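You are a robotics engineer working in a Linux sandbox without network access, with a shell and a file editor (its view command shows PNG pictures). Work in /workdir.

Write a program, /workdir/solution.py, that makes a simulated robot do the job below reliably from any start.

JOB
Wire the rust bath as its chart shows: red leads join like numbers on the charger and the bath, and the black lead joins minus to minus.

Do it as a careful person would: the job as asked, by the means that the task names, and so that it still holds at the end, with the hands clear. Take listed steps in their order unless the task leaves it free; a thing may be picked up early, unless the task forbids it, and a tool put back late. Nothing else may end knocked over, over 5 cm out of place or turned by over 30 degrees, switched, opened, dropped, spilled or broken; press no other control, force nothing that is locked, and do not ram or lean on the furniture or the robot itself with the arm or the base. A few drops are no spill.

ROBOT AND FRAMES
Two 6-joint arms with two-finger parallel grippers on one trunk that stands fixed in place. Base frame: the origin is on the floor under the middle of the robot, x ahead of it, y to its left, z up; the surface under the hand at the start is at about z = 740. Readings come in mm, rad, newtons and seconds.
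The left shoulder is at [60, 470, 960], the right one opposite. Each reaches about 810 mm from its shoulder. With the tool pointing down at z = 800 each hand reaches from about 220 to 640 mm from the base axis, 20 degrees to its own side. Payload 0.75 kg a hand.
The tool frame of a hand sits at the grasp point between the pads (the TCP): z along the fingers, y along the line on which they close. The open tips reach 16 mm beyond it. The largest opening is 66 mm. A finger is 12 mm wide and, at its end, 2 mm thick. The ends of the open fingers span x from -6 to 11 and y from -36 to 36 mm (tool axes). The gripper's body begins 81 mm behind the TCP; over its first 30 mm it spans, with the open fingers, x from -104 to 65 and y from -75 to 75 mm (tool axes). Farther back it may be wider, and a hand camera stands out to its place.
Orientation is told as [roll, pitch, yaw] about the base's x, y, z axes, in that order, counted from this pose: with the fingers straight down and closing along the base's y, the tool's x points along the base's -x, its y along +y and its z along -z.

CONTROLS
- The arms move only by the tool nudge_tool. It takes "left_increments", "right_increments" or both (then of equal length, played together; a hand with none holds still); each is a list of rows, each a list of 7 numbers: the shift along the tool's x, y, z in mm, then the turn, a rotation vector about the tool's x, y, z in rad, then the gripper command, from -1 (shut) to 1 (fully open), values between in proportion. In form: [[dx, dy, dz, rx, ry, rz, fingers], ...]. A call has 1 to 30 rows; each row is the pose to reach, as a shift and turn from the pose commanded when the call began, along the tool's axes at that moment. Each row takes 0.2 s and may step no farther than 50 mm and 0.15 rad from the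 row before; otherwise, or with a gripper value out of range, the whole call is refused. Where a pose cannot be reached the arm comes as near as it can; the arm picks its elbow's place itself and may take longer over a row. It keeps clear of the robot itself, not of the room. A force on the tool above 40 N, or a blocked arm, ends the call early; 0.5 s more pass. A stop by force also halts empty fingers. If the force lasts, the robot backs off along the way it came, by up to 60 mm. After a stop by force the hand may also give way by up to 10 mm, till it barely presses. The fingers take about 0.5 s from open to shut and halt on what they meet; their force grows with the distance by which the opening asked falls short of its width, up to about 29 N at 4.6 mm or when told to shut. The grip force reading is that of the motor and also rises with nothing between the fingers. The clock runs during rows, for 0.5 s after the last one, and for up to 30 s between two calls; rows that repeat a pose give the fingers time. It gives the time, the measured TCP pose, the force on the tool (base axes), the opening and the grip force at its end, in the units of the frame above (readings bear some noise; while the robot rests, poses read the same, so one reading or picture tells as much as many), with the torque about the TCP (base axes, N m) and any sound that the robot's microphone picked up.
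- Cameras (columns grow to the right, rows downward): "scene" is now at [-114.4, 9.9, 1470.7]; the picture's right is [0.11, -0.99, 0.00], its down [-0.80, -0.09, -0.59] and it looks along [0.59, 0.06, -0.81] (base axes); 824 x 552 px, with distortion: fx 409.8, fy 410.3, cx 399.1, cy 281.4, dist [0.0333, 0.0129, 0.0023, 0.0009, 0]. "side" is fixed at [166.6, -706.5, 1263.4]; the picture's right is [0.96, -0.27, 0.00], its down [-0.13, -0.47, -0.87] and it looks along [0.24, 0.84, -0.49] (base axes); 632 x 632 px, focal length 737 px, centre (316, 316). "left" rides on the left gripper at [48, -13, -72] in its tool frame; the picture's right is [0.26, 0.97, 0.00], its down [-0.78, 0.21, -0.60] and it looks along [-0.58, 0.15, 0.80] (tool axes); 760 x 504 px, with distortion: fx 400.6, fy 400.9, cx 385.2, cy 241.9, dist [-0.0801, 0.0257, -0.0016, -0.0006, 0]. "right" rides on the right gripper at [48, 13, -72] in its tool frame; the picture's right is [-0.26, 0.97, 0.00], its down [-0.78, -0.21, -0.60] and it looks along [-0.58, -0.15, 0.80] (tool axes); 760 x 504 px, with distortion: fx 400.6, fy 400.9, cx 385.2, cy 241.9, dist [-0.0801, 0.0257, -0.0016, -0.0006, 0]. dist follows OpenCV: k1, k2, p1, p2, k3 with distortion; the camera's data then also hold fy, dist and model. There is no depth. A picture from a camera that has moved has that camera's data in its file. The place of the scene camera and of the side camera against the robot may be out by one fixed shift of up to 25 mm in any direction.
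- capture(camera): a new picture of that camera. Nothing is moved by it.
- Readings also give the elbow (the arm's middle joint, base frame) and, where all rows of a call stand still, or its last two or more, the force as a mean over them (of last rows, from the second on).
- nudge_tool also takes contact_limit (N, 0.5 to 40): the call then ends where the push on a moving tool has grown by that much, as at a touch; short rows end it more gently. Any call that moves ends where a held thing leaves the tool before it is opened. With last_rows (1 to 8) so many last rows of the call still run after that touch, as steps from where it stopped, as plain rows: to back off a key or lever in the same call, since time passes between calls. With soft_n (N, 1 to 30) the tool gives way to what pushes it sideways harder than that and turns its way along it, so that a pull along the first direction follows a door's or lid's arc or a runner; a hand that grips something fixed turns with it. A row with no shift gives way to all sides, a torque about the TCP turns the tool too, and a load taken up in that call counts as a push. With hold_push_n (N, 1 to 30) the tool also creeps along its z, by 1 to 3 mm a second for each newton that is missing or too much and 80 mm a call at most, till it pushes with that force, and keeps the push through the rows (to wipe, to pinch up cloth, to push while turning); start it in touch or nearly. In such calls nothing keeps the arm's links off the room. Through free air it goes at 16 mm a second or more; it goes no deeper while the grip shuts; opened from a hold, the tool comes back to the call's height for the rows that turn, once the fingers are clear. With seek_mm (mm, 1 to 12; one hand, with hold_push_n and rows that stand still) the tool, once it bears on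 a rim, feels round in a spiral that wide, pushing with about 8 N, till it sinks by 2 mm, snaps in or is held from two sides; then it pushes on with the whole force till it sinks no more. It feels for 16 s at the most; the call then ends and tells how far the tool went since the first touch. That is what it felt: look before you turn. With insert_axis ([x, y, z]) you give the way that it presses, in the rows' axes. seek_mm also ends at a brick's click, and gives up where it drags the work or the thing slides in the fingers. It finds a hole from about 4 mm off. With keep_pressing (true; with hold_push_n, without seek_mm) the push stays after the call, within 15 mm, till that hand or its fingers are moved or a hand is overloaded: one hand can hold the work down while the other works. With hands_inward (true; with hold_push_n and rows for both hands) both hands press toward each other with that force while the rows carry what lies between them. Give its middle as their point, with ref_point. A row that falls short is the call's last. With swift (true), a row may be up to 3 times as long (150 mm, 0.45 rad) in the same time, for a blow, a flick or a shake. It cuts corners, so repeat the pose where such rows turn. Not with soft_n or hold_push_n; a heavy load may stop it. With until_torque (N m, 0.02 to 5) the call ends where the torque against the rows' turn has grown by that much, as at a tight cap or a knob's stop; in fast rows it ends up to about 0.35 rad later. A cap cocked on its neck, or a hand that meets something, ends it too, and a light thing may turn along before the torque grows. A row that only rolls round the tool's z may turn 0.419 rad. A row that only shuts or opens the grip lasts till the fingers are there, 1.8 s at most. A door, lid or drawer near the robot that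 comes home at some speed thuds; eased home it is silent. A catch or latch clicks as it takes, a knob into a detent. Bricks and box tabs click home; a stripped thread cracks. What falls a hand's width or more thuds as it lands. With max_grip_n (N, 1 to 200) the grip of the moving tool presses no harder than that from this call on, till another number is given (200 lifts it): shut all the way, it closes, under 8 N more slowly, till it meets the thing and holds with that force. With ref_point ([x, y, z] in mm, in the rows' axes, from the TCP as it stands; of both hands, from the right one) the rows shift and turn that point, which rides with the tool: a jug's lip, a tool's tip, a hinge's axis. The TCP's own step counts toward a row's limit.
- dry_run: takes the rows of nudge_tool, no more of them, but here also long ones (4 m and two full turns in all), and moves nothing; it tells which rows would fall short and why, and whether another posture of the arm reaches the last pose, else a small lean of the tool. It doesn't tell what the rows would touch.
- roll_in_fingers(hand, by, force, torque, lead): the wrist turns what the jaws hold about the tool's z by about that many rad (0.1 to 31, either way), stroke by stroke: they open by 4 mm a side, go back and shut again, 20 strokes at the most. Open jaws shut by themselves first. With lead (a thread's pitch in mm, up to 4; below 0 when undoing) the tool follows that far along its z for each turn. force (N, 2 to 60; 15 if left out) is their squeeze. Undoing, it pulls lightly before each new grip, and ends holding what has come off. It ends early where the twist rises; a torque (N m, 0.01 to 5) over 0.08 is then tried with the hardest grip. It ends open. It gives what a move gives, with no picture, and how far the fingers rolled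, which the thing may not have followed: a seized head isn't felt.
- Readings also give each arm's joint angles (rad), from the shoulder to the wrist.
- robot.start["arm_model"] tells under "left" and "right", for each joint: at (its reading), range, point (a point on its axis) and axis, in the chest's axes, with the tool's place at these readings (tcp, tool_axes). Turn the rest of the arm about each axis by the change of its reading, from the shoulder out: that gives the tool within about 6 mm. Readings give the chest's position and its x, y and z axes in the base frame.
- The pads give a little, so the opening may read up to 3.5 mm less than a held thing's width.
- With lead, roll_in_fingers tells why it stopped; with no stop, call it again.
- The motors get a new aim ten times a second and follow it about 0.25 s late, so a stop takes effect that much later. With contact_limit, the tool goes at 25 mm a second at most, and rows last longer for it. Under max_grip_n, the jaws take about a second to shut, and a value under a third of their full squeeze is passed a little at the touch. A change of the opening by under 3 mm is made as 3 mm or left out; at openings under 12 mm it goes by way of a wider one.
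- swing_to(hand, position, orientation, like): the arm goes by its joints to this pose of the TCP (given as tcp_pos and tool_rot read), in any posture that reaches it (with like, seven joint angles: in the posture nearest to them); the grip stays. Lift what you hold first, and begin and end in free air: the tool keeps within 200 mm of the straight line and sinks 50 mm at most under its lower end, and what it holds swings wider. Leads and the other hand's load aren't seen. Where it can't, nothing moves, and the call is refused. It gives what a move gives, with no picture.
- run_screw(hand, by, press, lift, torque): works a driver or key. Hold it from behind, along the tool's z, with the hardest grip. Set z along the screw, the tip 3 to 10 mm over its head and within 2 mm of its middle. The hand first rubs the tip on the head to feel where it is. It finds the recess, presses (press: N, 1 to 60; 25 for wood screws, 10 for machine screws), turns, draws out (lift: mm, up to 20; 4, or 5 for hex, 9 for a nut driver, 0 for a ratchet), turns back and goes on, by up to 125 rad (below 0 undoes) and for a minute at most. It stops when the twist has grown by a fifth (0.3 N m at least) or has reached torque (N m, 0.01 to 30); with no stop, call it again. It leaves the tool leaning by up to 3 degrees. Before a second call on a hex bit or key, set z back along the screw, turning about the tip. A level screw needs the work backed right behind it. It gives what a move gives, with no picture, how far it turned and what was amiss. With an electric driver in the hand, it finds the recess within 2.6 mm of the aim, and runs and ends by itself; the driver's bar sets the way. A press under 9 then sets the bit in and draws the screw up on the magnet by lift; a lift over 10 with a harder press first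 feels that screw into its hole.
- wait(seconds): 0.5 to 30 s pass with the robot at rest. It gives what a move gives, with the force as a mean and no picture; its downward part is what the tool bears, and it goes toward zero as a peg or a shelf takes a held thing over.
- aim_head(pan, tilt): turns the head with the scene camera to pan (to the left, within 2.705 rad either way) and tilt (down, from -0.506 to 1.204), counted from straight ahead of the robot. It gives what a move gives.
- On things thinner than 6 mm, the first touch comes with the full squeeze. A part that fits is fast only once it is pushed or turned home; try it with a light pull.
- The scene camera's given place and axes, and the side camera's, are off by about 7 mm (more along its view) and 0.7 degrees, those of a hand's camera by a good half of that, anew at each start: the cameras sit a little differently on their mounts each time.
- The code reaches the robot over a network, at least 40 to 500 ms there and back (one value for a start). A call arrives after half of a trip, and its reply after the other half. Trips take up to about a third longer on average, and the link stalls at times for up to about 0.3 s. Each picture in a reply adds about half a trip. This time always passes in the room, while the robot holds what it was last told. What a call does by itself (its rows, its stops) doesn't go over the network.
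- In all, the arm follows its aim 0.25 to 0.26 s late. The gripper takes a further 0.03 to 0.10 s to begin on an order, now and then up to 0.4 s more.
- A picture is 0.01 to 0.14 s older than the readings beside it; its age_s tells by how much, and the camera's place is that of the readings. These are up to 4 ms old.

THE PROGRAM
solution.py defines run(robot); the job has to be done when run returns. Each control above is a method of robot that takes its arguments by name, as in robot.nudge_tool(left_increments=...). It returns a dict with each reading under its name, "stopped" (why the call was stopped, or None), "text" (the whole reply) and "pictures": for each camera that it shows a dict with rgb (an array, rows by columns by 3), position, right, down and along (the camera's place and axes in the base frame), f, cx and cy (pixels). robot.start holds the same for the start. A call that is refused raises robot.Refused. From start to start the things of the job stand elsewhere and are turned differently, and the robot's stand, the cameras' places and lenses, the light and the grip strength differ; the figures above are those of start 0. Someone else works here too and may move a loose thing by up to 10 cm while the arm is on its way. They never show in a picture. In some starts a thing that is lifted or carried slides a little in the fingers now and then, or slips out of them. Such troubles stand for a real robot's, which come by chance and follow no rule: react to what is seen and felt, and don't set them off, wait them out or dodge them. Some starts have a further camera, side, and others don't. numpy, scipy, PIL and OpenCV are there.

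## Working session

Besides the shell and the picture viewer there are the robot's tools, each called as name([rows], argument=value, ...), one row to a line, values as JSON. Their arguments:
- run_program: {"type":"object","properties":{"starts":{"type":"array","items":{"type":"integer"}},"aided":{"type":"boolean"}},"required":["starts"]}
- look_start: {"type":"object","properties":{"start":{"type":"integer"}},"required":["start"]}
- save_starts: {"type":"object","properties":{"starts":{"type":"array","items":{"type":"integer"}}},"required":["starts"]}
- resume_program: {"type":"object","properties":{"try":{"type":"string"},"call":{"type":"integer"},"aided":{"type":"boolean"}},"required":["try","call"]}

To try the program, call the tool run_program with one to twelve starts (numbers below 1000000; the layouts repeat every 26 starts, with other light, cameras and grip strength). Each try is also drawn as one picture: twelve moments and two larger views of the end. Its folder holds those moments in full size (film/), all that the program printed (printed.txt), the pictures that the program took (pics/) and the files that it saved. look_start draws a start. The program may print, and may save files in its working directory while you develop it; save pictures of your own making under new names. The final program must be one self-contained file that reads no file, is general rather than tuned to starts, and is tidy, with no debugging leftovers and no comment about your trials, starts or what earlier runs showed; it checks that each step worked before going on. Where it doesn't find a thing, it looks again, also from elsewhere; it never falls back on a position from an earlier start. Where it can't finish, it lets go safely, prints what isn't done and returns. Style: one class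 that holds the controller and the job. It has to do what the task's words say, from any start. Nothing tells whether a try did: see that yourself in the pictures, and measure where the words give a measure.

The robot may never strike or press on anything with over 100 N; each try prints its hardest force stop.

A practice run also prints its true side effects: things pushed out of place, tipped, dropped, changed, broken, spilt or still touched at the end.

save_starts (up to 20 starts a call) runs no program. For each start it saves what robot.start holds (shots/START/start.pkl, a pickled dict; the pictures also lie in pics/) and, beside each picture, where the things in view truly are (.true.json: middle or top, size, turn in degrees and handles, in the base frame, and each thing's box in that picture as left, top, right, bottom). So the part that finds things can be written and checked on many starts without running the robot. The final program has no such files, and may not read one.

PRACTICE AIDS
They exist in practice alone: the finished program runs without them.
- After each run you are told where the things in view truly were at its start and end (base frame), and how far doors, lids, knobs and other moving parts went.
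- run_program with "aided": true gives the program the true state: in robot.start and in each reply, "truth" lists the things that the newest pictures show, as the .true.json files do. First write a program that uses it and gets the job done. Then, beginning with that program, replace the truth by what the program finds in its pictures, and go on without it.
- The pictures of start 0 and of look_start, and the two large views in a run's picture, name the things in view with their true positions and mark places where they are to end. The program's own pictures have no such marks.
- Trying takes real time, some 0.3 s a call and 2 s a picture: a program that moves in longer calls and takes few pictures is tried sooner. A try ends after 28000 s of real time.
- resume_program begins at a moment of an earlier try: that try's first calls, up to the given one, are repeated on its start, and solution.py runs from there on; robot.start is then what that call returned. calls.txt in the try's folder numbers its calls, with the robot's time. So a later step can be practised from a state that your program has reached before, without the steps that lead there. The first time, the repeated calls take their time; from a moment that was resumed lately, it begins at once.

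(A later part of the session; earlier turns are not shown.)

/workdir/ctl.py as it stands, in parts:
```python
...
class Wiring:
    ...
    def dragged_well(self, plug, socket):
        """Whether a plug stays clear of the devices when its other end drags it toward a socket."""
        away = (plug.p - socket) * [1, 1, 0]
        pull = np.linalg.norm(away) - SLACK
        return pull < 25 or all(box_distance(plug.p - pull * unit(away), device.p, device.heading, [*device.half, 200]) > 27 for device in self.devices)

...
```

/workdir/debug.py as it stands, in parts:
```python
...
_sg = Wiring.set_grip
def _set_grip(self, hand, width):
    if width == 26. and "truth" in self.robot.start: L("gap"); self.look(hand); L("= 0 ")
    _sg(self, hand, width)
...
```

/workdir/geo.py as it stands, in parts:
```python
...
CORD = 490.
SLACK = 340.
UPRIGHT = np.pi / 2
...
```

```bash
cd /workdir && cat debug.py build.py t11.py ev.py; cat /tmp/smoke/smoke.py
```

```text
# ======== development only ========
import time as _time, pickle as _pickle, traceback as _tb
from PIL import Image as _Image, ImageDraw as _Draw
np.set_printoptions(precision=1, suppress=True, linewidth=250)
_log = open("log.txt", "w"); _views = []; _S = Bag(depth=0, n=0, truth=None, w=None)
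def L(*a): _log.write(" " * _S.depth + " ".join(str(x) for x in a) + "\n"); _log.flush()
def _s(v):
    if isinstance(v, Bag):
        if hasattr(v, "name"): return v.name
        if hasattr(v, "rgb"): return "view"
        if hasattr(v, "colour"): return "plug%s%s" % ("RGK"[v.colour], v.p[:2].round())
        return "bag"
    if isinstance(v, np.ndarray):
        if v.shape == (3, 3): return "R" + str(np.degrees(Rotation.from_matrix(v @ STRAIGHT_DOWN).as_euler("ZXY")).round())
        return str(v.round(2))
    if isinstance(v, (tuple, list)): return "(" + ",".join(_s(x) for x in v[:8]) + ")"
    if isinstance(v, float): return "%.2f" % v
    return str(v)
def _flush():
    while _views:
        n, v, fits = _views.pop()
        im = _Image.fromarray((255 * (v.rgb / 255.) ** .8).astype(np.uint8)); d = _Draw.Draw(im)
        for f in fits:
            for p, g, s in zip(f.px, f.good, f.shown):
                if s: d.rectangle([p[0] - .5, p[1] - .5, p[0] + .5, p[1] + .5], fill=(0, 255, 0) if g > .4 else (255, 0, 255))
        im.save("o%03d.jpg" % n, quality=88)
def _rec(name, pick):
    f = globals()[name]
    def g(view, *a, **k):
        r = f(view, *a, **k)
        if _views: _views[-1][2].extend(pick(r))
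        if name == "find_device" and len(a) > 7:
            with open("fits.pkl", "ab") as o: _pickle.dump(dict(n=_S.n, pic=_S.pic, p=view.p, R=view.R, tcp=view.tcp, hidden=np.packbits(view.hidden), dev=a[0].name, filled={n: p.colour for n, p in a[0].filled.items()}, args=a[1:], found=(r.p, r.R, r.score, r.discs)), o)
        if name == "find_device": L("  dev", a[0].name, r.p, np.degrees(turn_of(r.R @ a[2].T)), "d", r.p - a[1], "score %.2f" % r.score, [int(x) for x in r.discs.values()])
        if name == "fit_held": L("  held", a[3], "%.2f %.2f" % (r.score, r.ends), r.p, "slant %.1f" % np.degrees(np.arctan2(r.axis[0], r.axis[2])))
        if name == "lying_plugs": L("  plugs", " ".join("%s%s%d/%d" % ("RGK"[p.colour], p.p.round().astype(int), p.paint * 100, p.edges * 100) for p in r if p.edges > .4))
        return r
    globals()[name] = g
_rec("find_device", lambda r: [r.fit]); _rec("lying_plugs", lambda r: [p.fit for p in r if p.edges > .45]); _rec("fit_held", lambda r: [r.fit])
_mv = make_view
def make_view(pic):
    _flush(); v = _mv(pic); _views.append((_S.n, v, [])); return v
class _Robot:
    def __init__(s, r): s.r = r; s.start = r.start; s.Refused = r.Refused
    def __getattr__(s, name):
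        def f(**k):
            r = getattr(s.r, name)(**k); _S.n += 1
            if name == "capture":
                T = r.get("truth"); o = ""; pic = r["pictures"][k["camera"]]
                if k["camera"] == "scene": _S.scene = dict(pic, rgb=cv2.imencode(".png", pic["rgb"])[1])
                else: _S.pic = {a: b for a, b in pic.items() if a != "rgb"}
                if T and k["camera"] != "scene":
                    p = _S.w.pose(k["camera"])[0]; P = [t for t in T if "plug" in t["name"]]
                    if P: t = min(P, key=lambda t: np.linalg.norm(t["centre"] - p)); o = "true %s tilt %s yaw %s" % (t["centre"], t["tilt"], t["yaw"])
                L("  #%d pic" % _S.n, k["camera"], o)
            elif name == "nudge_tool":
                h = "left" if "left_increments" in k else "right"; opt = {a: b for a, b in k.items() if "incr" not in a and a != "insert_axis"}
                extra = [l.replace("the commanded pose is now the measured one", "RB").replace(" tool went since the first touch", "").replace("the force on the tool changed", "touch")[:110] for l in r["text"].split("\n") if l and not l.startswith(("left_", "right_", "time", "chest", "head ", "left joints allow", "right joints allow"))]
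                L("  #%d t%.0f" % (_S.n, r["time_s"]), h[0], len(k[h + "_increments"]), _S.goal, "->", np.array(r[h + "_tcp_pos"]), "F", np.array(r[h + "_force"]).round(), "w", r[h + "_grip_width"], opt or "", extra or "")
            return r
        return f
def _state(w):
    ix = lambda p: next((i for i, q in enumerate(w.plugs) if q is p), None)
    return dict(devices=[(d.p, d.heading, d.seen_by, {n: ix(p) for n, p in d.filled.items()}) for d in w.devices], offset=w.offset, table=w.table, mount=w.mount,
                plugs=[dict(vars(p), mate=ix(p.mate), socket=p.socket and (p.socket[0].name == "bath", p.socket[1])) for p in w.plugs], leads={n: ix(p) for n, p in w.leads.items()},
                pic=_S.scene, last={k: v for k, v in w.last.items() if k not in ("pictures", "truth")})
def _trace(name):
    f = getattr(Wiring, name)
    def g(self, *a, **k):
        if name == "advance": _pickle.dump(_state(self), open("s%04d.pkl" % _S.n, "wb"))
        _S.w = self; L(name, *map(_s, a)); _S.depth += 1
        try:
            r = f(self, *a, **k)
            if name == "sound": L("= sounded", self.held.p)
            elif name == "survey": L("= stands", " ".join("%s%s:%.2f" % (d.name[0], n, self.stands(d, n)) for d in self.devices for n in d.filled), "loose", [_s(p) + "?" * (not p.seen) for p in self.plugs if not p.socket])
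            elif r is not None: L("=", _s(r))
            if name == "take": L("mount", [(m.p - m.told_p, round(m.quality, 2)) for m in self.mount.values()], "offset", list(self.offset.values()))
            return r
        except Mishap as m:
            L("!!", m); raise
        finally: _S.depth -= 1
    setattr(Wiring, name, g)
for _n in "advance survey choose_plug take lay insert shift spot sound lower recover press search rake regrip put_back sweep trim approach sight".split():
    if hasattr(Wiring, _n): _trace(_n)
def _goal(name):
    f = getattr(Wiring, name)
    def g(self, hand, p, R, *a, **k):
        _S.goal = "%s%s%s" % (name[0], p, " F%d" % k["push"] if k.get("push") else ""); r = f(self, hand, p, R, *a, **k); _S.goal = ""; return r
    setattr(Wiring, name, g)
_S.goal = ""; _goal("move"); _goal("creep")
_print = print; LIMIT = 4; _S.mishaps = 0
class _Enough(Exception): pass
def print(*a):
    L(*a)
    if str(a[0]).startswith("mishap: "):
        _S.mishaps += 1
        if _S.mishaps > LIMIT: raise _Enough()
    if str(a[0]).startswith(("not wired", "all five")): _print(*a, "mishaps", _S.mishaps)
_sg = Wiring.set_grip
def _set_grip(self, hand, width):
    if width == 26. and "truth" in self.robot.start: L("gap"); self.look(hand); L("= 0 ")
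    _sg(self, hand, width)
Wiring.set_grip = _set_grip
def run(robot):
    try: Wiring(_Robot(robot)).run()
    except _Enough: _print("gave up")
    except Exception: L(_tb.format_exc()); _print(_tb.format_exc()[-300:])
    _flush()
import sys
parts=[open('vis.py').read(), open('dev.py').read().replace('from vis import *\n\n\n',''), open('geo.py').read(), open('ctl.py').read()]
s='\n\n'.join(p.strip('\n')+'\n' for p in parts)
open('lib.py','w').write(s)
extra=''.join('\n'+a+'\n' for a in sys.argv[1:] if a!='final')
open('solution.py','w').write(s+(open('debug.py').read()+extra if 'final' not in sys.argv else ''))
from t8 import *
import sys
STEPS=((0,"minus"),(0,"4"),(0,"3"),(0,"2"),(0,"1"),(1,"1"),(1,"2"),(1,"minus"),(1,"3"),(1,"4"))
for n in range(int(sys.argv[1]),26,2):
    w=world(n)
    P=sorted(w.plugs,key=lambda p:-p.p[0]); Lf=[p for p in P if p.axis[1]>0]; Rt=[p for p in P if p.axis[1]<=0]
    for a,b in zip(Lf,Rt): a.mate,b.mate=b,a
    reds=[a for a in Lf if a.colour==RED]; lead={'minus':[a for a in Lf if a.colour==DARK][0]}
    for name in '4321':
        if reds: lead[name]=reds.pop(0)
    o='%2d '%n; sp=(Lf[0].p-Rt[0].p)[:2].round()
    for d,name in STEPS:
        if not lead.get(name): o+='| ---- '; continue
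        dev=w.devices[d]; a=lead[name] if d==0 else lead[name].mate
        c,h,r=w.way(a,dev,name); m,sty=w.best_grasp(h,a,True); reach=w.best_heading(h,dev,name)[0]
        o+='|%s%s%s %d %2d%s'%(dev.name[0],name[0],h[0].upper(),reach*9.9,m*9.9 if m>0 else -1,'s' if sty[0]<1 else 't')
        s=w.socket(dev,name)
        if d==0:
            b=a.mate; o+=' ' if w.dragged_well(b,s) else 'D'
            away=(b.p-s)*[1,1,0]; pull=max(np.linalg.norm(away)-SLACK,0); b.p,b.axis=b.p-pull*unit(away),unit(b.axis+pull/40*unit(away))
        a.socket=(dev,name); dev.filled[name]=a
    b=lead['4'].mate; o+=' gap %d span %s'%(box_distance(b.p,w.devices[1].p,w.devices[1].heading,[84,122,200]),sp)
    print(o,flush=True)
import sys,glob,re
n=int(sys.argv[2]) if len(sys.argv)>2 else 25; a=int(sys.argv[3]) if len(sys.argv)>3 else 0
for d in sorted(glob.glob('runs/'+sys.argv[1]+'*')):
    print('==',d); out=[]; call=0; cur=''; last=''
    for l in open(d+'/log.txt'):
        m=re.match(r' *#(\d+)',l)
        if m: call=int(m.group(1))
        t=l.strip()
        if t.startswith('advance'):
            if cur: out.append(cur)
            cur='#%d %s:'%(call,t[8:]); last=''
        elif re.match(r'(take|trim|insert|lay|search|regrip|put_back|sweep|rake|drag|haul|unplug|clear)\b',t):
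            w=t.split(); 
            cur+=' '+(('T' if t.endswith('True') else 'pick')+w[1][0]+re.sub(r'[. ]+',' ',t[t.index('plug')+4:t.index(']')+1]).replace(' ]',']').replace('[ ','[') if w[0]=='take' else 'I'+w[1][0]+w[2]+'#%d'%call if w[0]=='insert' else w[0])
        elif t.startswith('press'): cur+=' p'
        elif 'heard: snap' in t: cur+=' SNAP'
        elif t.startswith('gap'): last='gap'
        elif last=='gap' and t.startswith('#') and 'true' in t: cur+=' z'+t.split(']')[0].split(',')[-1].strip()[:3]
        elif last=='gap' and t.startswith('= '): last=''
        elif t.startswith('!!') and t!=last: cur+=' !!#%d '%call+t[3:48]; last=t
        elif t.startswith('the plug is out'): cur+=' OUT:'+t[19:]
        elif t.startswith(('Traceback','not wired','all five')): cur+=' '+t
    out.append(cur); print('\n'.join(out[a:a+n]))
import sys,pickle
sys.path.insert(0,'/workdir')
import solution as S
st=pickle.load(open('/workdir/shots/0/start.pkl','rb'))
class R:
    start=st
    class Refused(Exception): pass
    n=0
    def __getattr__(s,name):
        def f(**k):
            R.n+=1
            if R.n>30: raise RuntimeError('enough')
            return dict(st,stopped=None,text='')
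        return f
S.run(R())
```

```bash
cd /workdir && python3 - <<'E'
import re
s=open('debug.py').read()
s=s.replace("def _set_grip(self, hand, width):","def _set_grip(self, hand, width, force=200.):").replace("    _sg(self, hand, width)","    _sg(self, hand, width, force)")
open('debug.py','w').write(s)
s=open('geo.py').read()
s=s.replace("SLACK = 340.","SLACK = 350.\nTRAIL = 385.")
open('geo.py','w').write(s)
s=open('ctl.py').read()
s=s.replace("pull = np.linalg.norm(away) - SLACK","pull = np.linalg.norm(away) - TRAIL")
open('ctl.py','w').write(s)
s=open('t11.py').read().replace("-SLACK","-TRAIL")
open('t11.py','w').write(s)
E
python3 build.py && cat t8.py | head -40 && (python3 t11.py 0 > a0.txt & python3 t11.py 1 > a1.txt; wait; sort -n a0.txt a1.txt); cd /tmp/smoke && python3 smoke.py; head -20 log.txt | cut -c1-200
```

```text
from lib import *
import pickle,json
np.set_printoptions(precision=1,suppress=True,linewidth=200)
def world(n):
    st=pickle.load(open(f"shots/{n}/start.pkl",'rb')); T={}
    import glob
    for f in glob.glob(f'shots/{n}/pics/*.true.json'):
        for t in json.load(open(f))['things']: T[(t['name'],tuple(t['centre']))]=t
    w=Wiring(Bag(start=st)); T=list(T.values())
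    import os
    C=pickle.load(open('worlds.pkl','rb')) if os.path.exists('worlds.pkl') else {}
    if n not in C:
        v=make_view(st['pictures']['scene']); F=[find_device(v,d,np.array([520,50,d.top]),np.eye(3),300,0.55,[8,8,.5,.005,.005,.08],8) for d in w.devices]
        t=[t for t in T if 'bath' in t['name']]; P=np.array([t['centre'] for t in T if 'plug' in t['name']])
        ds=np.array([P[np.linalg.norm(P-q.p,axis=1).argmin()]-q.p-3.5*q.axis for q in lying_plugs(v,LYING,.5) if q.edges>.7]); sh=np.r_[t[0]['centre'][:2]-F[1].p[:2],0] if t else np.median(ds,0)*[1,1,0]
        C[n]=[(f.p+sh,heading_of(f.R[:,0]),f.score) for f in F]; pickle.dump(C,open('worlds.pkl','wb'))
    for d,c in zip(w.devices,C[n]): d.p,d.heading,d.score=c
    P=[t for t in T if 'plug' in t['name']]; mid=np.mean([t['centre'][1] for t in P])
    for t in P:
        a=level(np.radians(t['yaw']+90)); a=a*np.sign(a[1])*np.sign(t['centre'][1]-mid)
        w.plugs.append(Bag(p=np.array([*t['centre'][:2],LYING])-3.5*a,axis=a,colour=RED if 'red' in t['name'] else DARK,seen=True,missed=False,stirred=False,mate=None,socket=None,tried=[],laid=[]))
    return w
if __name__=='__main__':
  for n in range(26):
    w=world(n)
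    if not w: print(n,'none'); continue
    o='%2d %.1f %.1f'%(n,*[d.score for d in w.devices])
    for p in sorted(w.plugs,key=lambda p:-p.p[0])[:4]:
        gap=min(box_distance(p.p,d.p,d.heading,[*d.half,200]) for d in w.devices)
        a=max(w.best_grasp(h,p,True)[0] for h in SIDES); b=max(w.best_grasp(h,p,False) for h in SIDES)
        o+=' | %s%3d g%3d %4.1f %4.1f r%4.2f'%('L' if p.axis[1]>0 else 'R',p.p[0],gap,a,b[0],abs(b[1][1]))
    print(o)
 0 |cmL 9  9s |c4L 9  8t |c3L 9  5t |c2L 9  6t |c1L 9  3t |b1R 8  8t|b2R 9  8t|bmR 9  8t|b3R 9  3t|b4R 9 -1t gap 25 span [ 21. 530.]
 1 |cmL 9  7t |c4L 9  1t |c3L 9  5t |c2L 9  9s |c1L 9  9s |b1L 9  8t|b2L 9  3t|bmR 8  8t|b3R 9  0t|b4R 9  1t gap 44 span [  3. 531.]
 2 |cmL 6  7t |c4L 9  4t |c3L 9  8t |c2L 9  9s |c1L 9  8t |b1R 9  7t|b2R 9  4t|bmR 9  8t|b3R 9  1t|b4R 9  1t gap 40 span [ 10. 531.]
 3 |cmL 9  7t |c4L 9  0t |c3L 9  4t |c2L 9  9s |c1L 8  9s |b1L 9  6t|b2R 7  6t|bmR 9  6t|b3R 9  0t|b4R 9  1t gap 36 span [  0. 531.]
 4 |cmL 9  7t |c4L 9  4t |c3L 9  9s |c2L 9  8t |c1L 9  9s |b1L 9  3t|b2R 7  5t|bmR 9  8t|b3R 9 -1t|b4R 9  1t gap 45 span [-13. 531.]
 5 |cmL 9  7t |c4L 9  2t |c3L 9  4t |c2L 9  9s |c1L 8  9s |b1R 5  8t|b2R 9  5t|bmR 9  6t|b3R 9  0t|b4R 9  1t gap 37 span [  0. 531.]
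 6 |cmL 9  7t |c4L 9  4t |c3L 9  9s |c2L 9  8s |c1L 9  4t |b1R 6  8t|b2R 9  8t|bmR 9  9s|b3R 9  7t|b4R 9  8t gap 74 span [ 18. 531.]
 7 |cmL 9  7s |c4L 9  1t |c3L 9  4t |c2L 9  9s |c1L 9  9s |b1L 8  4t|b2L 9  1t|bmR 9  9s|b3R 9  4t|b4R 9 -1t gap 32 span [ 30. 531.]
 8 |cmL 9  6t |c4L 9  0t |c3L 9  4t |c2L 9  9s |c1L 9  8s |b1R 5  8t|b2R 9  6t|bmR 9  8t|b3R 9  2t|b4R 9  2t gap 35 span [ -0. 531.]
 9 |cmL 9  7t |c4L 9  1t |c3L 9  4t |c2L 9  9s |c1L 9  9s |b1R 1  8t|b2R 8  8t|bmR 9  9s|b3R 9  4t|b4R 9  4t gap 57 span [  0. 531.]
10 |cmL 9  7s |c4L 9  4t |c3L 9  6t |c2L 9  9s |c1L 9  4t |b1R 9  8t|b2R 9  6t|bmR 9  8t|b3R 9  1t|b4R 9  1t gap 37 span [  0. 531.]
11 |cmL 9  7t |c4L 9  1t |c3L 9  4t |c2L 9  7t |c1L 9  9s |b1R 2  8t|b2R 9  7t|bmR 9  8t|b3R 9  2t|b4R 9  4t gap 48 span [ 10. 531.]
12 |cmL 9  7t |c4L 9  4t |c3L 9  6t |c2L 9  9s |c1L 9  4t |b1R 9  8t|b2R 9  8t|bmR 9  9s|b3R 9  6t|b4R 9  2t gap 48 span [-41. 529.]
13 |cmL 9  7t |c4L 9  4t |c3L 9  5t |c2L 9  9s |c1L 9  4t |b1R 8  8t|b2R 9  6t|bmR 9  8t|b3R 9  0t|b4R 9  2t gap 40 span [  0. 531.]
14 |cmL 9  7t |c4L 9  2t |c3L 9  4t |c2L 9  9s |c1L 8  3t |b1L 9  6t|b2R 7  6t|bmR 9  8t|b3R 9  3t|b4R 9  1t gap 58 span [-41. 530.]
15 |cmL 9  6t |c4L 9  0t |c3L 9  4t |c2L 9  8s |c1L 9  4t |b1L 8  9s|b2R 9  8t|bmR 9  9s|b3R 9  6t|b4R 9  3t gap 59 span [ 59. 527.]
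16 |cmL 9  7t |c4L 9  8t |c3L 9  5t |c2L 9  8s |c1L 8  9s |b1L 9  9s|b2L 9  4t|bmR 8  8t|b3R 9  4t|b4R 9  0t gap 37 span [  3. 531.]
17 |cmL 9  7t |c4L 9  2t |c3L 9  4t |c2L 9  9s |c1L 8  9s |b1L 2  4s|b2R 1  8t|bmR 8  8t|b3R 6  4t|b4R 9  4t gap 50 span [-47. 528.]
18 |cmL 9  8t |c4L 9  2t |c3L 9  6t |c2L 9  9s |c1L 9  8t |b1R 5  8t|b2R 9  8t|bmR 9  9s|b3R 9  3t|b4R 9  1t gap 53 span [  0. 531.]
19 |cmL 9  7t |c4L 9  4t |c3L 9  7t |c2L 9  9s |c1L 8  4t |b1R 7  8t|b2R 9  4t|bmR 9  8t|b3R 9 -1t|b4R 9  1t gap 45 span [  0. 531.]
20 |cmL 9  9s |c4L 8  3t |c3L 8  7tD|c2L 7  9s |c1L 7  6t |b1L 9  8t|b2L 9  4t|bmR 7  8t|b3R 9 -1t|b4R 9  1t gap 46 span [-23. 531.]
21 |cmL 9  6t |c4L 9  1t |c3L 9  3t |c2L 8  9s |c1L 8  4t |b1L 9  8t|b2L 9  5t|bmR 9  8t|b3R 9  3t|b4R 9  0t gap 45 span [ 34. 530.]
22 |cmL 8  7t |c4L 8  6t |c3L 8  6t |c2L 8  9s |c1L 8  9s |b1R 9  8t|b2R 9  6t|bmR 9  6t|b3R 9 -1t|b4R 9  1t gap 33 span [  0. 531.]
23 |cmL 9  7s |c4L 9  4t |c3L 9  6t |c2L 9  9s |c1L 9  9s |b1R 3  8t|b2R 9  8t|bmR 9  9s|b3R 9  4t|b4R 9  4t gap 67 span [  0. 531.]
24 |cmL 9  6t |c4L 9  4t |c3L 9  6t |c2L 9  9s |c1L 9  4t |b1R 9  6t|b2R 9  6t|bmR 9  5t|b3R 9  1t|b4R 9  1t gap 43 span [ -3. 531.]
25 |cmL 9  7t |c4L 9  8t |c3L 8  5t |c2L 8  9s |c1L 7  9s |b1L 9  8t|b2L 9  5s|bmR 6  8t|b3R 7  6t|b4R 9 -1t gap 39 span [  9. 531.]
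~~~~~~~~~~~~~^^^^^^^^^^^^^^^^^^^^^^^^^^^^^^^^^^^^^^^^^^^
  File "/workdir/solution.py", line 1468, in f
    r = getattr(s.r, name)(**k); _S.n += 1
  File "/tmp/smoke/smoke.py", line 12, in f
    if R.n>30: raise RuntimeError('enough')
               ^^^^^^^^^^^^^^^^^^^^^^^^^^^^
RuntimeError: enough

survey
   #1 t0 r 7 m[ 300. -430. 1030.] -> [ 332.3 -123.4 1045.3] F [-1.  0. -0.] w 66.1  
   #3 t0 l 8 m[ 300.  430. 1030.] -> [ 271.8  101.2 1082.2] F [ 0. -0. -0.] w 66.1  
   #6 pic scene 
   dev charger [508.7 159.1 819.9] [0.  0.1 5. ] d [-11.3 109.1  -0.1] score 0.62 [24, 16, 24, 24, 14]
   dev bath [ 509.7 -101.1  846.2] [-0.  -0.1 -0. ] d [ -10.3 -151.1    0.2] score 0.84 [28, 30, 29, 30, 30]
   plugs R[ 396 -209  748]98/100 R[ 215 -244  747]98/98 R[ 266 -216  747]97/98 R[ 342 -247  747]92/98 R[340 283 747]90/96 R[257 313 747]87/93 R[415 320 747]83/91 K[305 262 747]78/94 K[ 312 -267  747]7
   plugs K[490  79 828]30/47
 = stands  loose ['plugR[ 396. -209.]', 'plugR[ 215. -244.]', 'plugR[ 266. -216.]', 'plugR[ 342. -247.]', 'plugR[340. 283.]', 'plugR[257. 313.]', 'plugR[415. 320.]', 'plugK[305. 262.]', 'plugK[ 312. -
advance charger minus
 choose_plug charger minus
  = plugK[305. 262.]
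 take left plugK[305. 262.] True
    #7 t0 l 15 m[282.3 272.2 902.7] -> [ 271.8  101.2 1082.2] F [ 0. -0. -0.] w 66.1  
  !! the left arm fell short
 !! the left arm fell short
mishap: the left arm fell short
recover
survey
   #8 t0 r 7 m[ 300. -430. 1030.] -> [ 332.3 -123.4 1045.3] F [-1.  0. -0.] w 66.1  
```

```bash
cd /workdir && cat vis.py dev.py
```

```text
from collections import Counter
from types import SimpleNamespace as Bag
import cv2
import numpy as np
from scipy.optimize import linear_sum_assignment
from scipy.sparse import coo_matrix
from scipy.sparse.csgraph import dijkstra
from scipy.spatial.transform import Rotation

UP = np.array([0., 0., 1.])
RED, GOLD, DARK, GREEN, BLUE, WHITE = range(6)


def unit(v):
    v = np.asarray(v, float)
    return v / np.maximum(np.linalg.norm(v, axis=-1, keepdims=True), 1e-9)


def turn(v):
    return Rotation.from_rotvec(v).as_matrix()


def turn_of(R):
    return Rotation.from_matrix(R).as_rotvec()


def ramp(v, low, high):
    return np.clip((v - low) / (high - low), 0, 1)


def make_view(pic):
    """A picture with its camera, its edge channels and its colour classes."""
    u, _, vt = np.linalg.svd(np.stack([pic["right"], pic["down"], pic["along"]], 1))
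    rgb = cv2.GaussianBlur(pic["rgb"].astype(np.float32), (0, 0), 0.6)
    few = rgb[::4, ::4].reshape(-1, 3) + 1
    tint = few / few.mean(1, keepdims=True)
    neutral = (np.abs(tint - 1).max(1) < 0.12) & (few.mean(1) > 85)
    bright = 170.
    if neutral.sum() > 200:
        rgb /= np.median(tint[neutral], 0).astype(np.float32)
        bright = np.median(few[neutral].mean(1))
    r, g, b = cv2.split(rgb)
    grey = (r + g + b) / 3
    red = ramp((r - np.maximum(g, b)) / (r + 30), 0.24, 0.42)
    gold = ramp((g - b) / (g + 30), 0.07, 0.2) * (1 - red)
    blue = ramp((b - r) / (b + 30), 0.08, 0.2)
    pale = 1 - np.maximum(np.maximum(red, gold), blue)
    return Bag(rgb=pic["rgb"], p=np.array(pic["position"], float), R=u @ vt, hidden=np.zeros(r.shape, bool),
               f=np.array([pic["f"], pic.get("fy", pic["f"])]), c=np.array([pic["cx"], pic["cy"]]),
               dist=np.array(pic.get("dist", np.zeros(5)), float),
               edge=np.stack([r - g, 1.5 * (g - b), -110 * np.log(grey + 15), g, 1.5 * (b - r), np.minimum(g, r)]),
               hue=np.stack([220 * (r - g) / (r + g + 20), 330 * (g - b) / (g + b + 20), -110 * np.log(grey + 15)]),
               paint=np.stack([red, gold, ramp(grey / bright, 0.66, 0.5) * pale, 0 * red, blue,
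                               ramp(grey / bright, 0.6, 0.85) * pale]))


def project(view, points):
    q = (np.asarray(points, float) - view.p) @ view.R
    depth = np.maximum(q[..., 2], 1e-3)
    x, y = np.clip(q[..., 0] / depth, -2, 2), np.clip(q[..., 1] / depth, -2, 2)
    k1, k2, p1, p2, k3 = view.dist
    r2 = x * x + y * y
    k = 1 + r2 * (k1 + r2 * (k2 + r2 * k3))
    return view.c + view.f * np.stack([x * k + 2 * p1 * x * y + p2 * (r2 + 2 * x * x),
                                       y * k + p1 * (r2 + 2 * y * y) + 2 * p2 * x * y], -1)


def rays(view, pixels):
    K = np.array([[view.f[0], 0, view.c[0]], [0, view.f[1], view.c[1]], [0, 0, 1]])
    n = cv2.undistortPoints(np.asarray(pixels, float).reshape(-1, 1, 2), K, view.dist)[:, 0]
    return np.c_[n, np.ones(len(n))] @ view.R.T


def on_level(view, pixels, z):
    r = rays(view, pixels)
    return view.p + r * (z - view.p[2]) / np.minimum(r[:, 2:], -1e-3)


def inside(view, px, rim=1):
    h, w = view.rgb.shape[:2]
    return (px[..., 0] >= rim) & (px[..., 0] < w - 1 - rim) & (px[..., 1] >= rim) & (px[..., 1] < h - 1 - rim)


def in_sight(view, px, rim=2):
    h, w = view.hidden.shape
    return inside(view, px, rim) & ~view.hidden[np.clip(px[..., 1], 0, h - 1).astype(int), np.clip(px[..., 0], 0, w - 1).astype(int)]


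def grid(*ranges):
    return [g.ravel() for g in np.meshgrid(*ranges)]


def sample(stack, layer, px):
    x = np.clip(px[..., 0], 0, stack.shape[2] - 1.001)
    y = np.clip(px[..., 1], 0, stack.shape[1] - 1.001)
    i, j = y.astype(int), x.astype(int)
    x, y = x - j, y - i
    return ((stack[layer, i, j] * (1 - x) + stack[layer, i, j + 1] * x) * (1 - y)
            + (stack[layer, i + 1, j] * (1 - x) + stack[layer, i + 1, j + 1] * x) * y)


def find_edges(view, outline, reach):
    """For each outline point, the nearest place along its normal where its channel falls."""
    points, along, layer = outline[:, :3], outline[:, 3:6], outline[:, 6].astype(int)
    px = project(view, points)
    t = unit(project(view, points + 0.05 * along) - px)
    normal = np.stack([-t[:, 1], t[:, 0]], 1)
    steps = np.arange(-reach - 1.5, reach + 1.6, 0.5)
    line = px[:, None] + normal[:, None] * steps[:, None]
    profile = sum(sample(view.edge, layer[:, None], line + k * t[:, None]) for k in (-1, 0, 1)) / 3
    fall = profile[:, :-4] - profile[:, 4:]
    steps = steps[2:-2]
    peak = (fall[:, 1:-1] >= fall[:, :-2]) & (fall[:, 1:-1] >= fall[:, 2:]) & in_sight(view, line[:, 3:-3])
    merit = np.where(peak, np.sqrt(np.maximum(fall[:, 1:-1], 0)) * (1 - 0.4 * (steps[1:-1] / reach) ** 2), 0)
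    k, n = merit.argmax(1) + 1, np.arange(len(px))
    a, b, c = fall[n, k - 1], fall[n, k], fall[n, k + 1]
    offset = steps[k] + 0.25 * np.clip((a - c) / np.minimum(a - 2 * b + c, -1e-6), -1, 1)
    return px + normal * offset[:, None], normal, ramp(b, 8, 28) * (merit.max(1) > 0)


def edge_support(view, outline, shifts, turns, gap):
    """For each of several poses of an outline, the share of it that has an edge within gap pixels."""
    points = outline[:, :3] @ turns.transpose(0, 2, 1) + shifts[:, None]
    px = project(view, points)
    t = unit(project(view, points + 0.05 * outline[:, 3:6] @ turns.transpose(0, 2, 1)) - px)
    normal = gap * np.stack([-t[..., 1], t[..., 0]], -1)
    layer = outline[:, 6].astype(int)
    fall = sample(view.edge, layer, px - normal) - sample(view.edge, layer, px + normal)
    return (np.sqrt(ramp(fall, 5, 120)) * in_sight(view, px)).mean(1)


def fit_outline(view, outline_of, spread, reaches, start=None):
    """Fits the parameters of an outline to the picture; spread is their prior deviation about zero."""
    spread = np.asarray(spread, float)
    x = np.zeros(len(spread)) if start is None else np.array(start, float)
    for reach in reaches:
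        outline = outline_of(x)
        found, normal, trust = find_edges(view, outline, reach)
        px = project(view, outline[:, :3])
        miss = ((found - px) * normal).sum(1)
        J = np.stack([((project(view, outline_of(x + d)[:, :3]) - px) * normal).sum(1) * 100
                      for d in np.diag(spread / 100)], 1)
        step = np.zeros(len(x))
        for scale in (reach / 2, reach / 3, reach / 4, reach / 5):
            w = trust / (1 + ((miss - J @ step) / max(scale, 0.6)) ** 2) ** 2
            info = J.T @ (J * w[:, None]) + np.eye(len(x))
            step = np.linalg.solve(info, J.T @ (w * miss) - x / spread)
        x = x + step * spread
    left = miss - J @ step
    return Bag(x=x, good=trust * (np.abs(left) < 1.3), shown=in_sight(view, px, 3), px=px, miss=left, found=found,
               cov=np.linalg.inv(info) * np.outer(spread, spread))


def circle(x, y, radius, layer, n):
    a = np.arange(n) * 2 * np.pi / n
    return np.c_[x + radius * np.cos(a), y + radius * np.sin(a), 0 * a, -np.sin(a), np.cos(a), 0 * a, np.full(n, layer)]


def placed(outline, p, R):
    return np.c_[outline[:, :3] @ R.T + p, outline[:, 3:6] @ R.T, outline[:, 6]]


def strip(a, b, n, layer):
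    a, b = np.asarray(a, float), np.asarray(b, float)
    at = a + (b - a) * (np.arange(n)[:, None] + 0.5) / n
    return np.c_[at, np.tile(unit(b - a), (n, 1)), np.full(n, layer)]


def finger_outline(width):
    """The edges of both fingers that the hand's camera sees, in tool axes."""
    parts = []
    for side in (1, -1):
        at = np.array([(14.3, 15.1, -15), (8.5, 2.5, 14), (8, 0, 15), (-1.3, 0, 15), (-2, 0.1, 14), (-14.2, 3.5, -20)])
        at = (at + [0, width / 2, 0]) * [1, side, 1]
        part = np.vstack([strip(at[0], at[1], 14, DARK), strip(at[2], at[3], 5, DARK), strip(at[4], at[5], 14, DARK)])
        part[:, 3:6] *= side
        parts.append(part)
    return np.vstack(parts)


def finger_mask(view, p, R, width, sides=(1, -1)):
    mask = np.zeros(view.rgb.shape[:2], np.uint8)
    tip = [(8.3, 0, 15), (8.3, 2, 15), (-1.6, 0, 15), (-25, 6.5, -50), (16, 19, -24), (14.3, 3, -15), (23, 6, -45), (0, 22, -50)]
    root = [(16, 19, -24), (25, 23, -38), (27, 23, -50), (23, 6, -45), (-25, 6.5, -50), (-25, 25, -65), (20, 40, -62), (20, 4, -62)]
    for side in sides:
        for part in (tip, root):
            px = project(view, p + ((np.array(part) + [0, width / 2, 0]) * [1, side, 1]) @ R.T)
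            cv2.fillConvexPoly(mask, cv2.convexHull(px.round().astype(np.int32)), 1)
    return cv2.dilate(mask, np.ones((3, 3), np.uint8)).astype(bool)


BODY, TIP, PIN = 14.5, 30.5, 1.85
ENDS = slice(-17, None)


def plug_outline(eye, centre, axis, colour):
    """The silhouette of a banana plug seen from eye; centre is the middle of its body, axis points to the pin.

    The sides come first, then the ENDS of the body and of the pin."""
    half, body, pin, tip = BODY, 7.5, PIN, TIP
    across = unit(np.cross(centre - eye, axis))
    away = np.cross(axis, across)
    range_ = (centre - eye) @ away
    parts = []
    for s0, r0, s1, r1, n, layer in ((1.5 - half, body, half - 1.5, body, 12, colour), (half + 3, pin, tip - 2, pin, 8, GOLD),
                                     (-22.5, 3.1, -half - 3, 3.95, 5, colour)):
        for side in (1, -1):
            lean = r0 / range_
            out = side * across * np.sqrt(1 - lean ** 2) - away * lean
            ends = [centre + s0 * axis + r0 * out, centre + s1 * axis + r1 * out]
            parts.append(strip(*ends[::side], n, layer))
    for s, r, end, angles, layer in ((half, body, 1, (-.95, -.75, -.55, .55, .75, .95), colour), (-half, body, -1, (-1.1, -.9, .9, 1.1), colour)):
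        a = np.array(angles)[:, None]
        rim = away * -np.sign((centre + s * axis - eye) @ axis) * end
        at = centre + s * axis + r * (np.sin(a) * across + np.cos(a) * rim)
        parts.append(np.c_[at, -end * (np.cos(a) * across - np.sin(a) * rim), np.full(len(a), layer)])
    a = np.linspace(-0.9, 0.9, 7)[:, None]
    ball = centre + (tip - pin) * axis
    ahead = np.cross(across, unit(ball - eye))
    parts.append(np.c_[ball + pin * (np.sin(a) * across + np.cos(a) * ahead), np.sin(a) * ahead - np.cos(a) * across, np.full(7, GOLD)])
    return np.vstack(parts)


def plug_score(view, centres, axes, colour):
    """How well plugs at these poses agree with the colours of the picture, from 0 to 1."""
    across = unit(np.cross(centres - view.p, axes))
    pad = 2 * np.linalg.norm(centres[0] - view.p) / view.f[0]
    groups = (([(s, t) for s in (-10, -5, 0, 5, 10) for t in (-4, 0, 4)], colour, 1, 0),
              ([(-18, 0), (-21, 0)], colour, 1, 0.3),
              ([(20, 0), (23, 0), (26, 0)], GOLD, 1, 0.4),
              ([(s, t * (10.5 + pad)) for s in (-9, 0, 9) for t in (-1, 1)], colour, 0, 0),
              ([(s, t * (6 + pad)) for s in (17 + pad, 25, -20 - pad) for t in (-1, 1)] + [(25, 0), (34, 0)], colour, 0, 0),
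              ([(24, -5 - pad), (24, 5 + pad), (35 + pad, 0)], GOLD, 0, 0.6))
    score = 1.0
    for spots, layer, wanted, floor in groups:
        s, t = np.array(spots, float).T
        px = project(view, centres[:, None] + s[:, None] * axes[:, None] + t[:, None] * across[:, None])
        match = np.where(in_sight(view, px), 1 - np.abs(sample(view.paint, layer, px) - wanted), 0.2 if wanted else 0.8)
        score = score * (floor + (1 - floor) * match.mean(1))
    return score


def fit_lying(view, p, axis, colour, lift):
    """Sharpens the pose of a lying plug on its outline; its height may be out by lift."""
    grain = np.linalg.norm(p - view.p) / view.f[0]
    yaw, ahead, aside = grid(np.radians(np.arange(-12, 13, 3)), np.arange(-4, 4.1), np.arange(-4.2, 4.3, 0.7))
    shifts = p + ahead[:, None] * axis + aside[:, None] * np.cross(UP, axis)
    turns = turn(yaw[:, None] * UP)
    best = edge_support(view, placed(plug_outline(view.p, p, axis, colour), -p, np.eye(3)), shifts, turns, max(1.3, 0.8 / grain)).argmax()
    p, axis = shifts[best], turns[best] @ axis

    def pose(x):
        return p + x[:3], unit(axis + x[3] * np.cross(UP, axis) + x[4] * UP)

    fit = fit_outline(view, lambda x: plug_outline(view.p, *pose(x), colour), [4, 4, lift, .15, 0.02 * lift + 0.02], [max(2., 1.3 / grain), 2, 2, 2])
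    return (*pose(fit.x), fit)


def lying_plugs(view, z=747.5, lift=6., allowed=lambda spots: True):
    """The plugs that lie level at height z."""
    yaw, ahead, aside = grid(np.radians(np.arange(0, 360, 8)), np.arange(-9, 10, 3), (-2, 0, 2))
    axes = np.c_[np.cos(yaw), np.sin(yaw), 0 * yaw]
    shifts = ahead[:, None] * axes + aside[:, None] * np.cross(UP, axes)
    plugs = []
    for colour in (RED, DARK):
        depth = cv2.distanceTransform(((view.paint[colour] > 0.5) & ~view.hidden).astype(np.uint8), cv2.DIST_L2, 5)
        rows, columns = np.nonzero((depth >= cv2.dilate(depth, np.ones((5, 5), np.uint8))) & (depth > 1.5))
        if not len(rows):
            continue
        spots = on_level(view, np.c_[columns, rows], z)
        radius = depth[rows, columns] * ((spots - view.p) @ view.R[:, 2]) / view.f[0]
        keep = (radius > 4) & (radius < 14) & (np.abs(spots[:, 0] - 450) < 300) & (np.abs(spots[:, 1]) < 600) & allowed(spots)
        tried = np.zeros((0, 3))
        for spot in spots[keep][np.argsort(-radius[keep])]:
            if (np.linalg.norm(tried - spot, axis=1) < 7).any():
                continue
            tried = np.vstack([tried, spot])
            score = plug_score(view, spot + shifts, axes, colour)
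            if score.max() > 0.25:
                best = (score > 0.9 * score.max()) & (axes @ axes[score.argmax()] > 0)
                p, axis, fit = fit_lying(view, spot + shifts[best].mean(0), unit(axes[best].mean(0)), colour, lift)
                plugs.append(Bag(p=p, axis=axis, colour=colour, fit=fit, paint=plug_score(view, p[None], axis[None], colour)[0],
                                 edges=fit.good.sum() / (0.7 * fit.shown.sum() + 0.3 * len(fit.good))))
    plugs.sort(key=lambda plug: -plug.edges * plug.paint ** 0.5)
    return [a for i, a in enumerate(plugs) if all(np.linalg.norm(a.p - b.p) > 14 for b in plugs[:i])]


CELL = 2.5
CELLS = np.stack(np.meshgrid(np.arange(160, 680, CELL), np.arange(-480, 560, CELL), [742.], indexing="ij"), -1)[:, :, 0]


def cell_of(points):
    at = np.round((points[..., :2] - CELLS[0, 0, :2]) / CELL).astype(int)
    return np.clip(at[..., 0], 0, CELLS.shape[0] - 1), np.clip(at[..., 1], 0, CELLS.shape[1] - 1)


def cord_map(view, colour):
    """How much each cell of the table looks like a cord or a plug of this colour, from 0 to 1."""
    tone = sample(view.edge, colour, project(view, CELLS)).astype(np.float32)
    return ramp(cv2.morphologyEx(tone, cv2.MORPH_TOPHAT, np.ones((11, 11), np.uint8)), 12, 40)


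def cord_lengths(view, ends, colour):
    """The lengths of the ways between cord ends on the table, where bare table counts many times over."""
    toll = 21 - 20 * cord_map(view, colour)
    index = np.arange(toll.size).reshape(toll.shape)
    links = [(index[:-1], index[1:], 1), (index[:, :-1], index[:, 1:], 1), (index[:-1, :-1], index[1:, 1:], 1.41), (index[:-1, 1:], index[1:, :-1], 1.41)]
    a, b = (np.concatenate([link[i].ravel() for link in links]) for i in (0, 1))
    steps = np.concatenate([np.full(link[0].size, link[2] * CELL) for link in links])
    graph = coo_matrix((steps * (toll.ravel()[a] + toll.ravel()[b]) / 2, (a, b)), (toll.size, toll.size))
    nodes = index[cell_of(ends)]
    return dijkstra(graph, directed=False, indices=nodes)[:, nodes]
from vis import *


def box_outline(eye, low, high, layer, pitch):
    """The silhouette of a box as seen from eye, all in the box's axes."""
    low, high = np.array(low, float), np.array(high, float)
    parts = []
    for i in range(3):
        j, k = (i + 1) % 3, (i + 2) % 3
        for sj in (-1, 1):
            for sk in (-1, 1):
                a = low.copy()
                a[j], a[k] = (high if sj > 0 else low)[j], (high if sk > 0 else low)[k]
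                faces_j, faces_k = sj * (eye[j] - a[j]) > 0, sk * (eye[k] - a[k]) > 0
                if faces_j != faces_k and not (i < 2 and a[2] == low[2]):
                    b = a.copy()
                    a[i], b[i] = low[i] + 3, high[i] - 3
                    ends = (a, b) if (sj * sk > 0) == faces_j else (b, a)
                    parts.append(strip(*ends, max(2, int((high[i] - low[i]) / pitch)), layer))
    return np.vstack(parts) if parts else np.zeros((0, 7))


def rectangle(x0, x1, y0, y1, layer, pitch):
    corners = np.array([(x0, y0, 0), (x1, y0, 0), (x1, y1, 0), (x0, y1, 0), (x0, y0, 0)], float)
    return np.vstack([strip(a, b, int(np.linalg.norm(b - a) / pitch), layer) for a, b in zip(corners, corners[1:])])


def spots(xs, ys, zs, layer, wanted):
    return np.stack(grid(xs, ys, zs), 1), layer, wanted


def charger_model():
    row, pitch = -15.9, 38.8
    sockets = {name: np.array([row, (2 - i) * pitch, 0]) for i, name in enumerate(("1", "2", "3", "4", "minus"))}

    def outline(eye):
        parts = [box_outline(eye, (-64.4, -99.5, -75), (64.4, 99.5, 0), BLUE, 8), rectangle(19.5, 59.8, -92, -36.7, WHITE, 6)]
        for name, (x, y, _) in sockets.items():
            parts += [circle(x, y, 10.55, DARK if name == "minus" else RED, 24), circle(x, y, 2.2, DARK, 6)]
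        return np.vstack(parts)

    reds = np.array([p + d for name, p in sockets.items() if name != "minus" for d in ((6, 0, 0), (-6, 0, 0), (0, 6, 0), (0, -6, 0))])
    groups = [(reds, RED, 1), spots([row], pitch * np.arange(-2.5, 3), [0], BLUE, 1), spots([row - 5, row + 5], [-2 * pitch - 5, -2 * pitch + 5], [0], RED, 0),
              spots([20, 35, 50], [-20, 10, 40, 70, 90], [0], BLUE, 1), spots([22, 34, 46], [-82, -63, -44], [0], WHITE, 1),
              spots([-58], [-90, -57, -19, 19, 57, 90], [0], BLUE, 1), spots([-30, 10, 40], [-112, 112], [0], BLUE, 0), spots([77], [-60, 0, 60], [0], BLUE, 0)]
    return Bag(name="charger", top=820., half=np.array([65., 100.]), solids=[(0, 65, 100, 820)], sockets=sockets, outline=outline,
               groups=groups, watched=np.vstack([circle(0, 0, radius, 0, 40)[:, :3] for radius in (13, 15)]), filled={})


def bath_model():
    sockets = {name: np.array([x, y, 0.]) for name, x, y in (("1", 49, 85), ("2", -40, 85), ("3", 49, -85), ("4", -40, -85), ("minus", -25.1, 0))}

    def outline(eye):
        parts = []
        for name, (x, y, _) in sockets.items():
            parts += [circle(x, y, 9.85, GOLD, 24), circle(x, y, 2.1, DARK, 6),
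                      box_outline(eye, (x - 34.5, y - 17.8, -18), (x + 15.4, y + 17.8, 0), DARK if name == "minus" else RED, 6)]
        return np.vstack(parts)

    def around(names, offsets):
        return np.array([sockets[name] + (*d, 0) for name in names for d in offsets])

    ring, block = ((6, 0), (-6, 0), (0, 6), (0, -6)), ((10, 14), (10, -14), (-12, 14), (-12, -14), (-28, 14), (-28, -14))
    groups = [(around(sockets, ring), GOLD, 1), (around("1234", block), RED, 1), (around(["minus"], block[:4]), DARK, 1),
              (around("1234", ((-10, 33), (-10, -33))), RED, 0)]
    return Bag(name="bath", top=846., half=np.array([84., 122.]), solids=[(0, 84, 122, 822), (-5, 71, 104, 846)], sockets=sockets,
               outline=outline, groups=groups, watched=np.vstack([circle(0, 0, radius, 0, 40)[:, :3] for radius in (6, 8)]), filled={})


def uncovered(model, eye, points):
    """Which points of a device are not behind a plug that stands on it; all in the device's axes."""
    clear = np.ones(len(points), bool)
    sight = unit(points - eye)
    for name in model.filled:
        for height in (3, 13, 23, 33):
            middle = model.sockets[name] + height * UP - eye
            clear &= np.linalg.norm(middle - (sight @ middle)[:, None] * sight, axis=1) > 9
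    return clear


def device_score(view, model, eye, shifts, turns):
    groups = [(points[uncovered(model, eye, points)], layer, wanted) for points, layer, wanted in model.groups]
    if model.filled:
        stands = [(model.sockets[name] + height * UP, plug.colour) for name, plug in model.filled.items() for height in (10, 18, 26)]
        groups.append((np.array([at for at, _ in stands]), np.array([colour for _, colour in stands]), 1))
    score = 1.0
    for points, layer, wanted in groups:
        px = project(view, points @ turns.transpose(0, 2, 1) + shifts[:, None])
        seen = in_sight(view, px)
        match, unseen = 1 - np.abs(sample(view.paint, layer, px) - wanted), 0.2 * len(points) + 0.1
        score = score * (0.1 + 0.9 * ((match * seen).sum(1) + 0.5 * unseen) / (seen.sum(1) + unseen))
    return score


def fit_device(view, model, p, R, spread, reaches, pivot):
    eye = R.T @ (view.p - p)
    outline = model.outline(eye)
    depth = (outline[:, :3] @ R.T + p - view.p) @ view.R[:, 2]
    sight = unit(eye - outline[:, :3])
    outline = outline[(depth > 30) & (sight[:, 2] > 0.16) & uncovered(model, eye, outline[:, :3])]

    def pose(x):
        return pivot + x[:3] + turn(x[3:]) @ (p - pivot), turn(x[3:]) @ R

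    fit = fit_outline(view, lambda x: placed(outline, *pose(x)), spread, reaches)
    p, R = pose(fit.x)
    discs = {name: fit.good[np.linalg.norm(outline[:, :3] - at, axis=1) < 11].sum() for name, at in model.sockets.items()}
    return Bag(p=p, R=R, fit=fit, discs=discs, score=fit.good.sum() / (fit.shown.sum() + 30))


def find_device(view, model, p, R, span, twist, spread, step, pivot=None):
    """Searches within span (mm) and twist (rad) of a pose for the best fit; turns are about pivot."""
    dx, dy, yaw = grid(*[step * np.arange(-(span // step), span // step + 1)] * 2, np.linspace(-twist, twist, 2 * int(twist / 0.07) + 1))
    shifts, turns, eye = p + np.c_[dx, dy, 0 * dx] @ R.T, R @ turn(yaw[:, None] * UP), R.T @ (view.p - p)
    score = np.concatenate([device_score(view, model, eye, shifts[i:i + 4000], turns[i:i + 4000]) for i in range(0, len(dx), 4000)])
    score *= 1 - 0.3 * (dx ** 2 + dy ** 2) / (span + 1) ** 2 / 2
    grain = np.linalg.norm(model.sockets["minus"] - eye) / view.f[0]
    reaches = np.clip(np.array([2, 1.4, 0.8, 0.4]) * step / grain, 2, 25).tolist() + [3, 2]
    fits = []
    while len(fits) < 4 and score.max() > 0:
        best = score.argmax()
        fits.append(fit_device(view, model, shifts[best], turns[best], spread, reaches, shifts[best] if pivot is None else pivot))
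        score[np.linalg.norm(shifts - shifts[best], axis=1) < 15] = 0
    return max(fits, key=lambda found: found.score)
```

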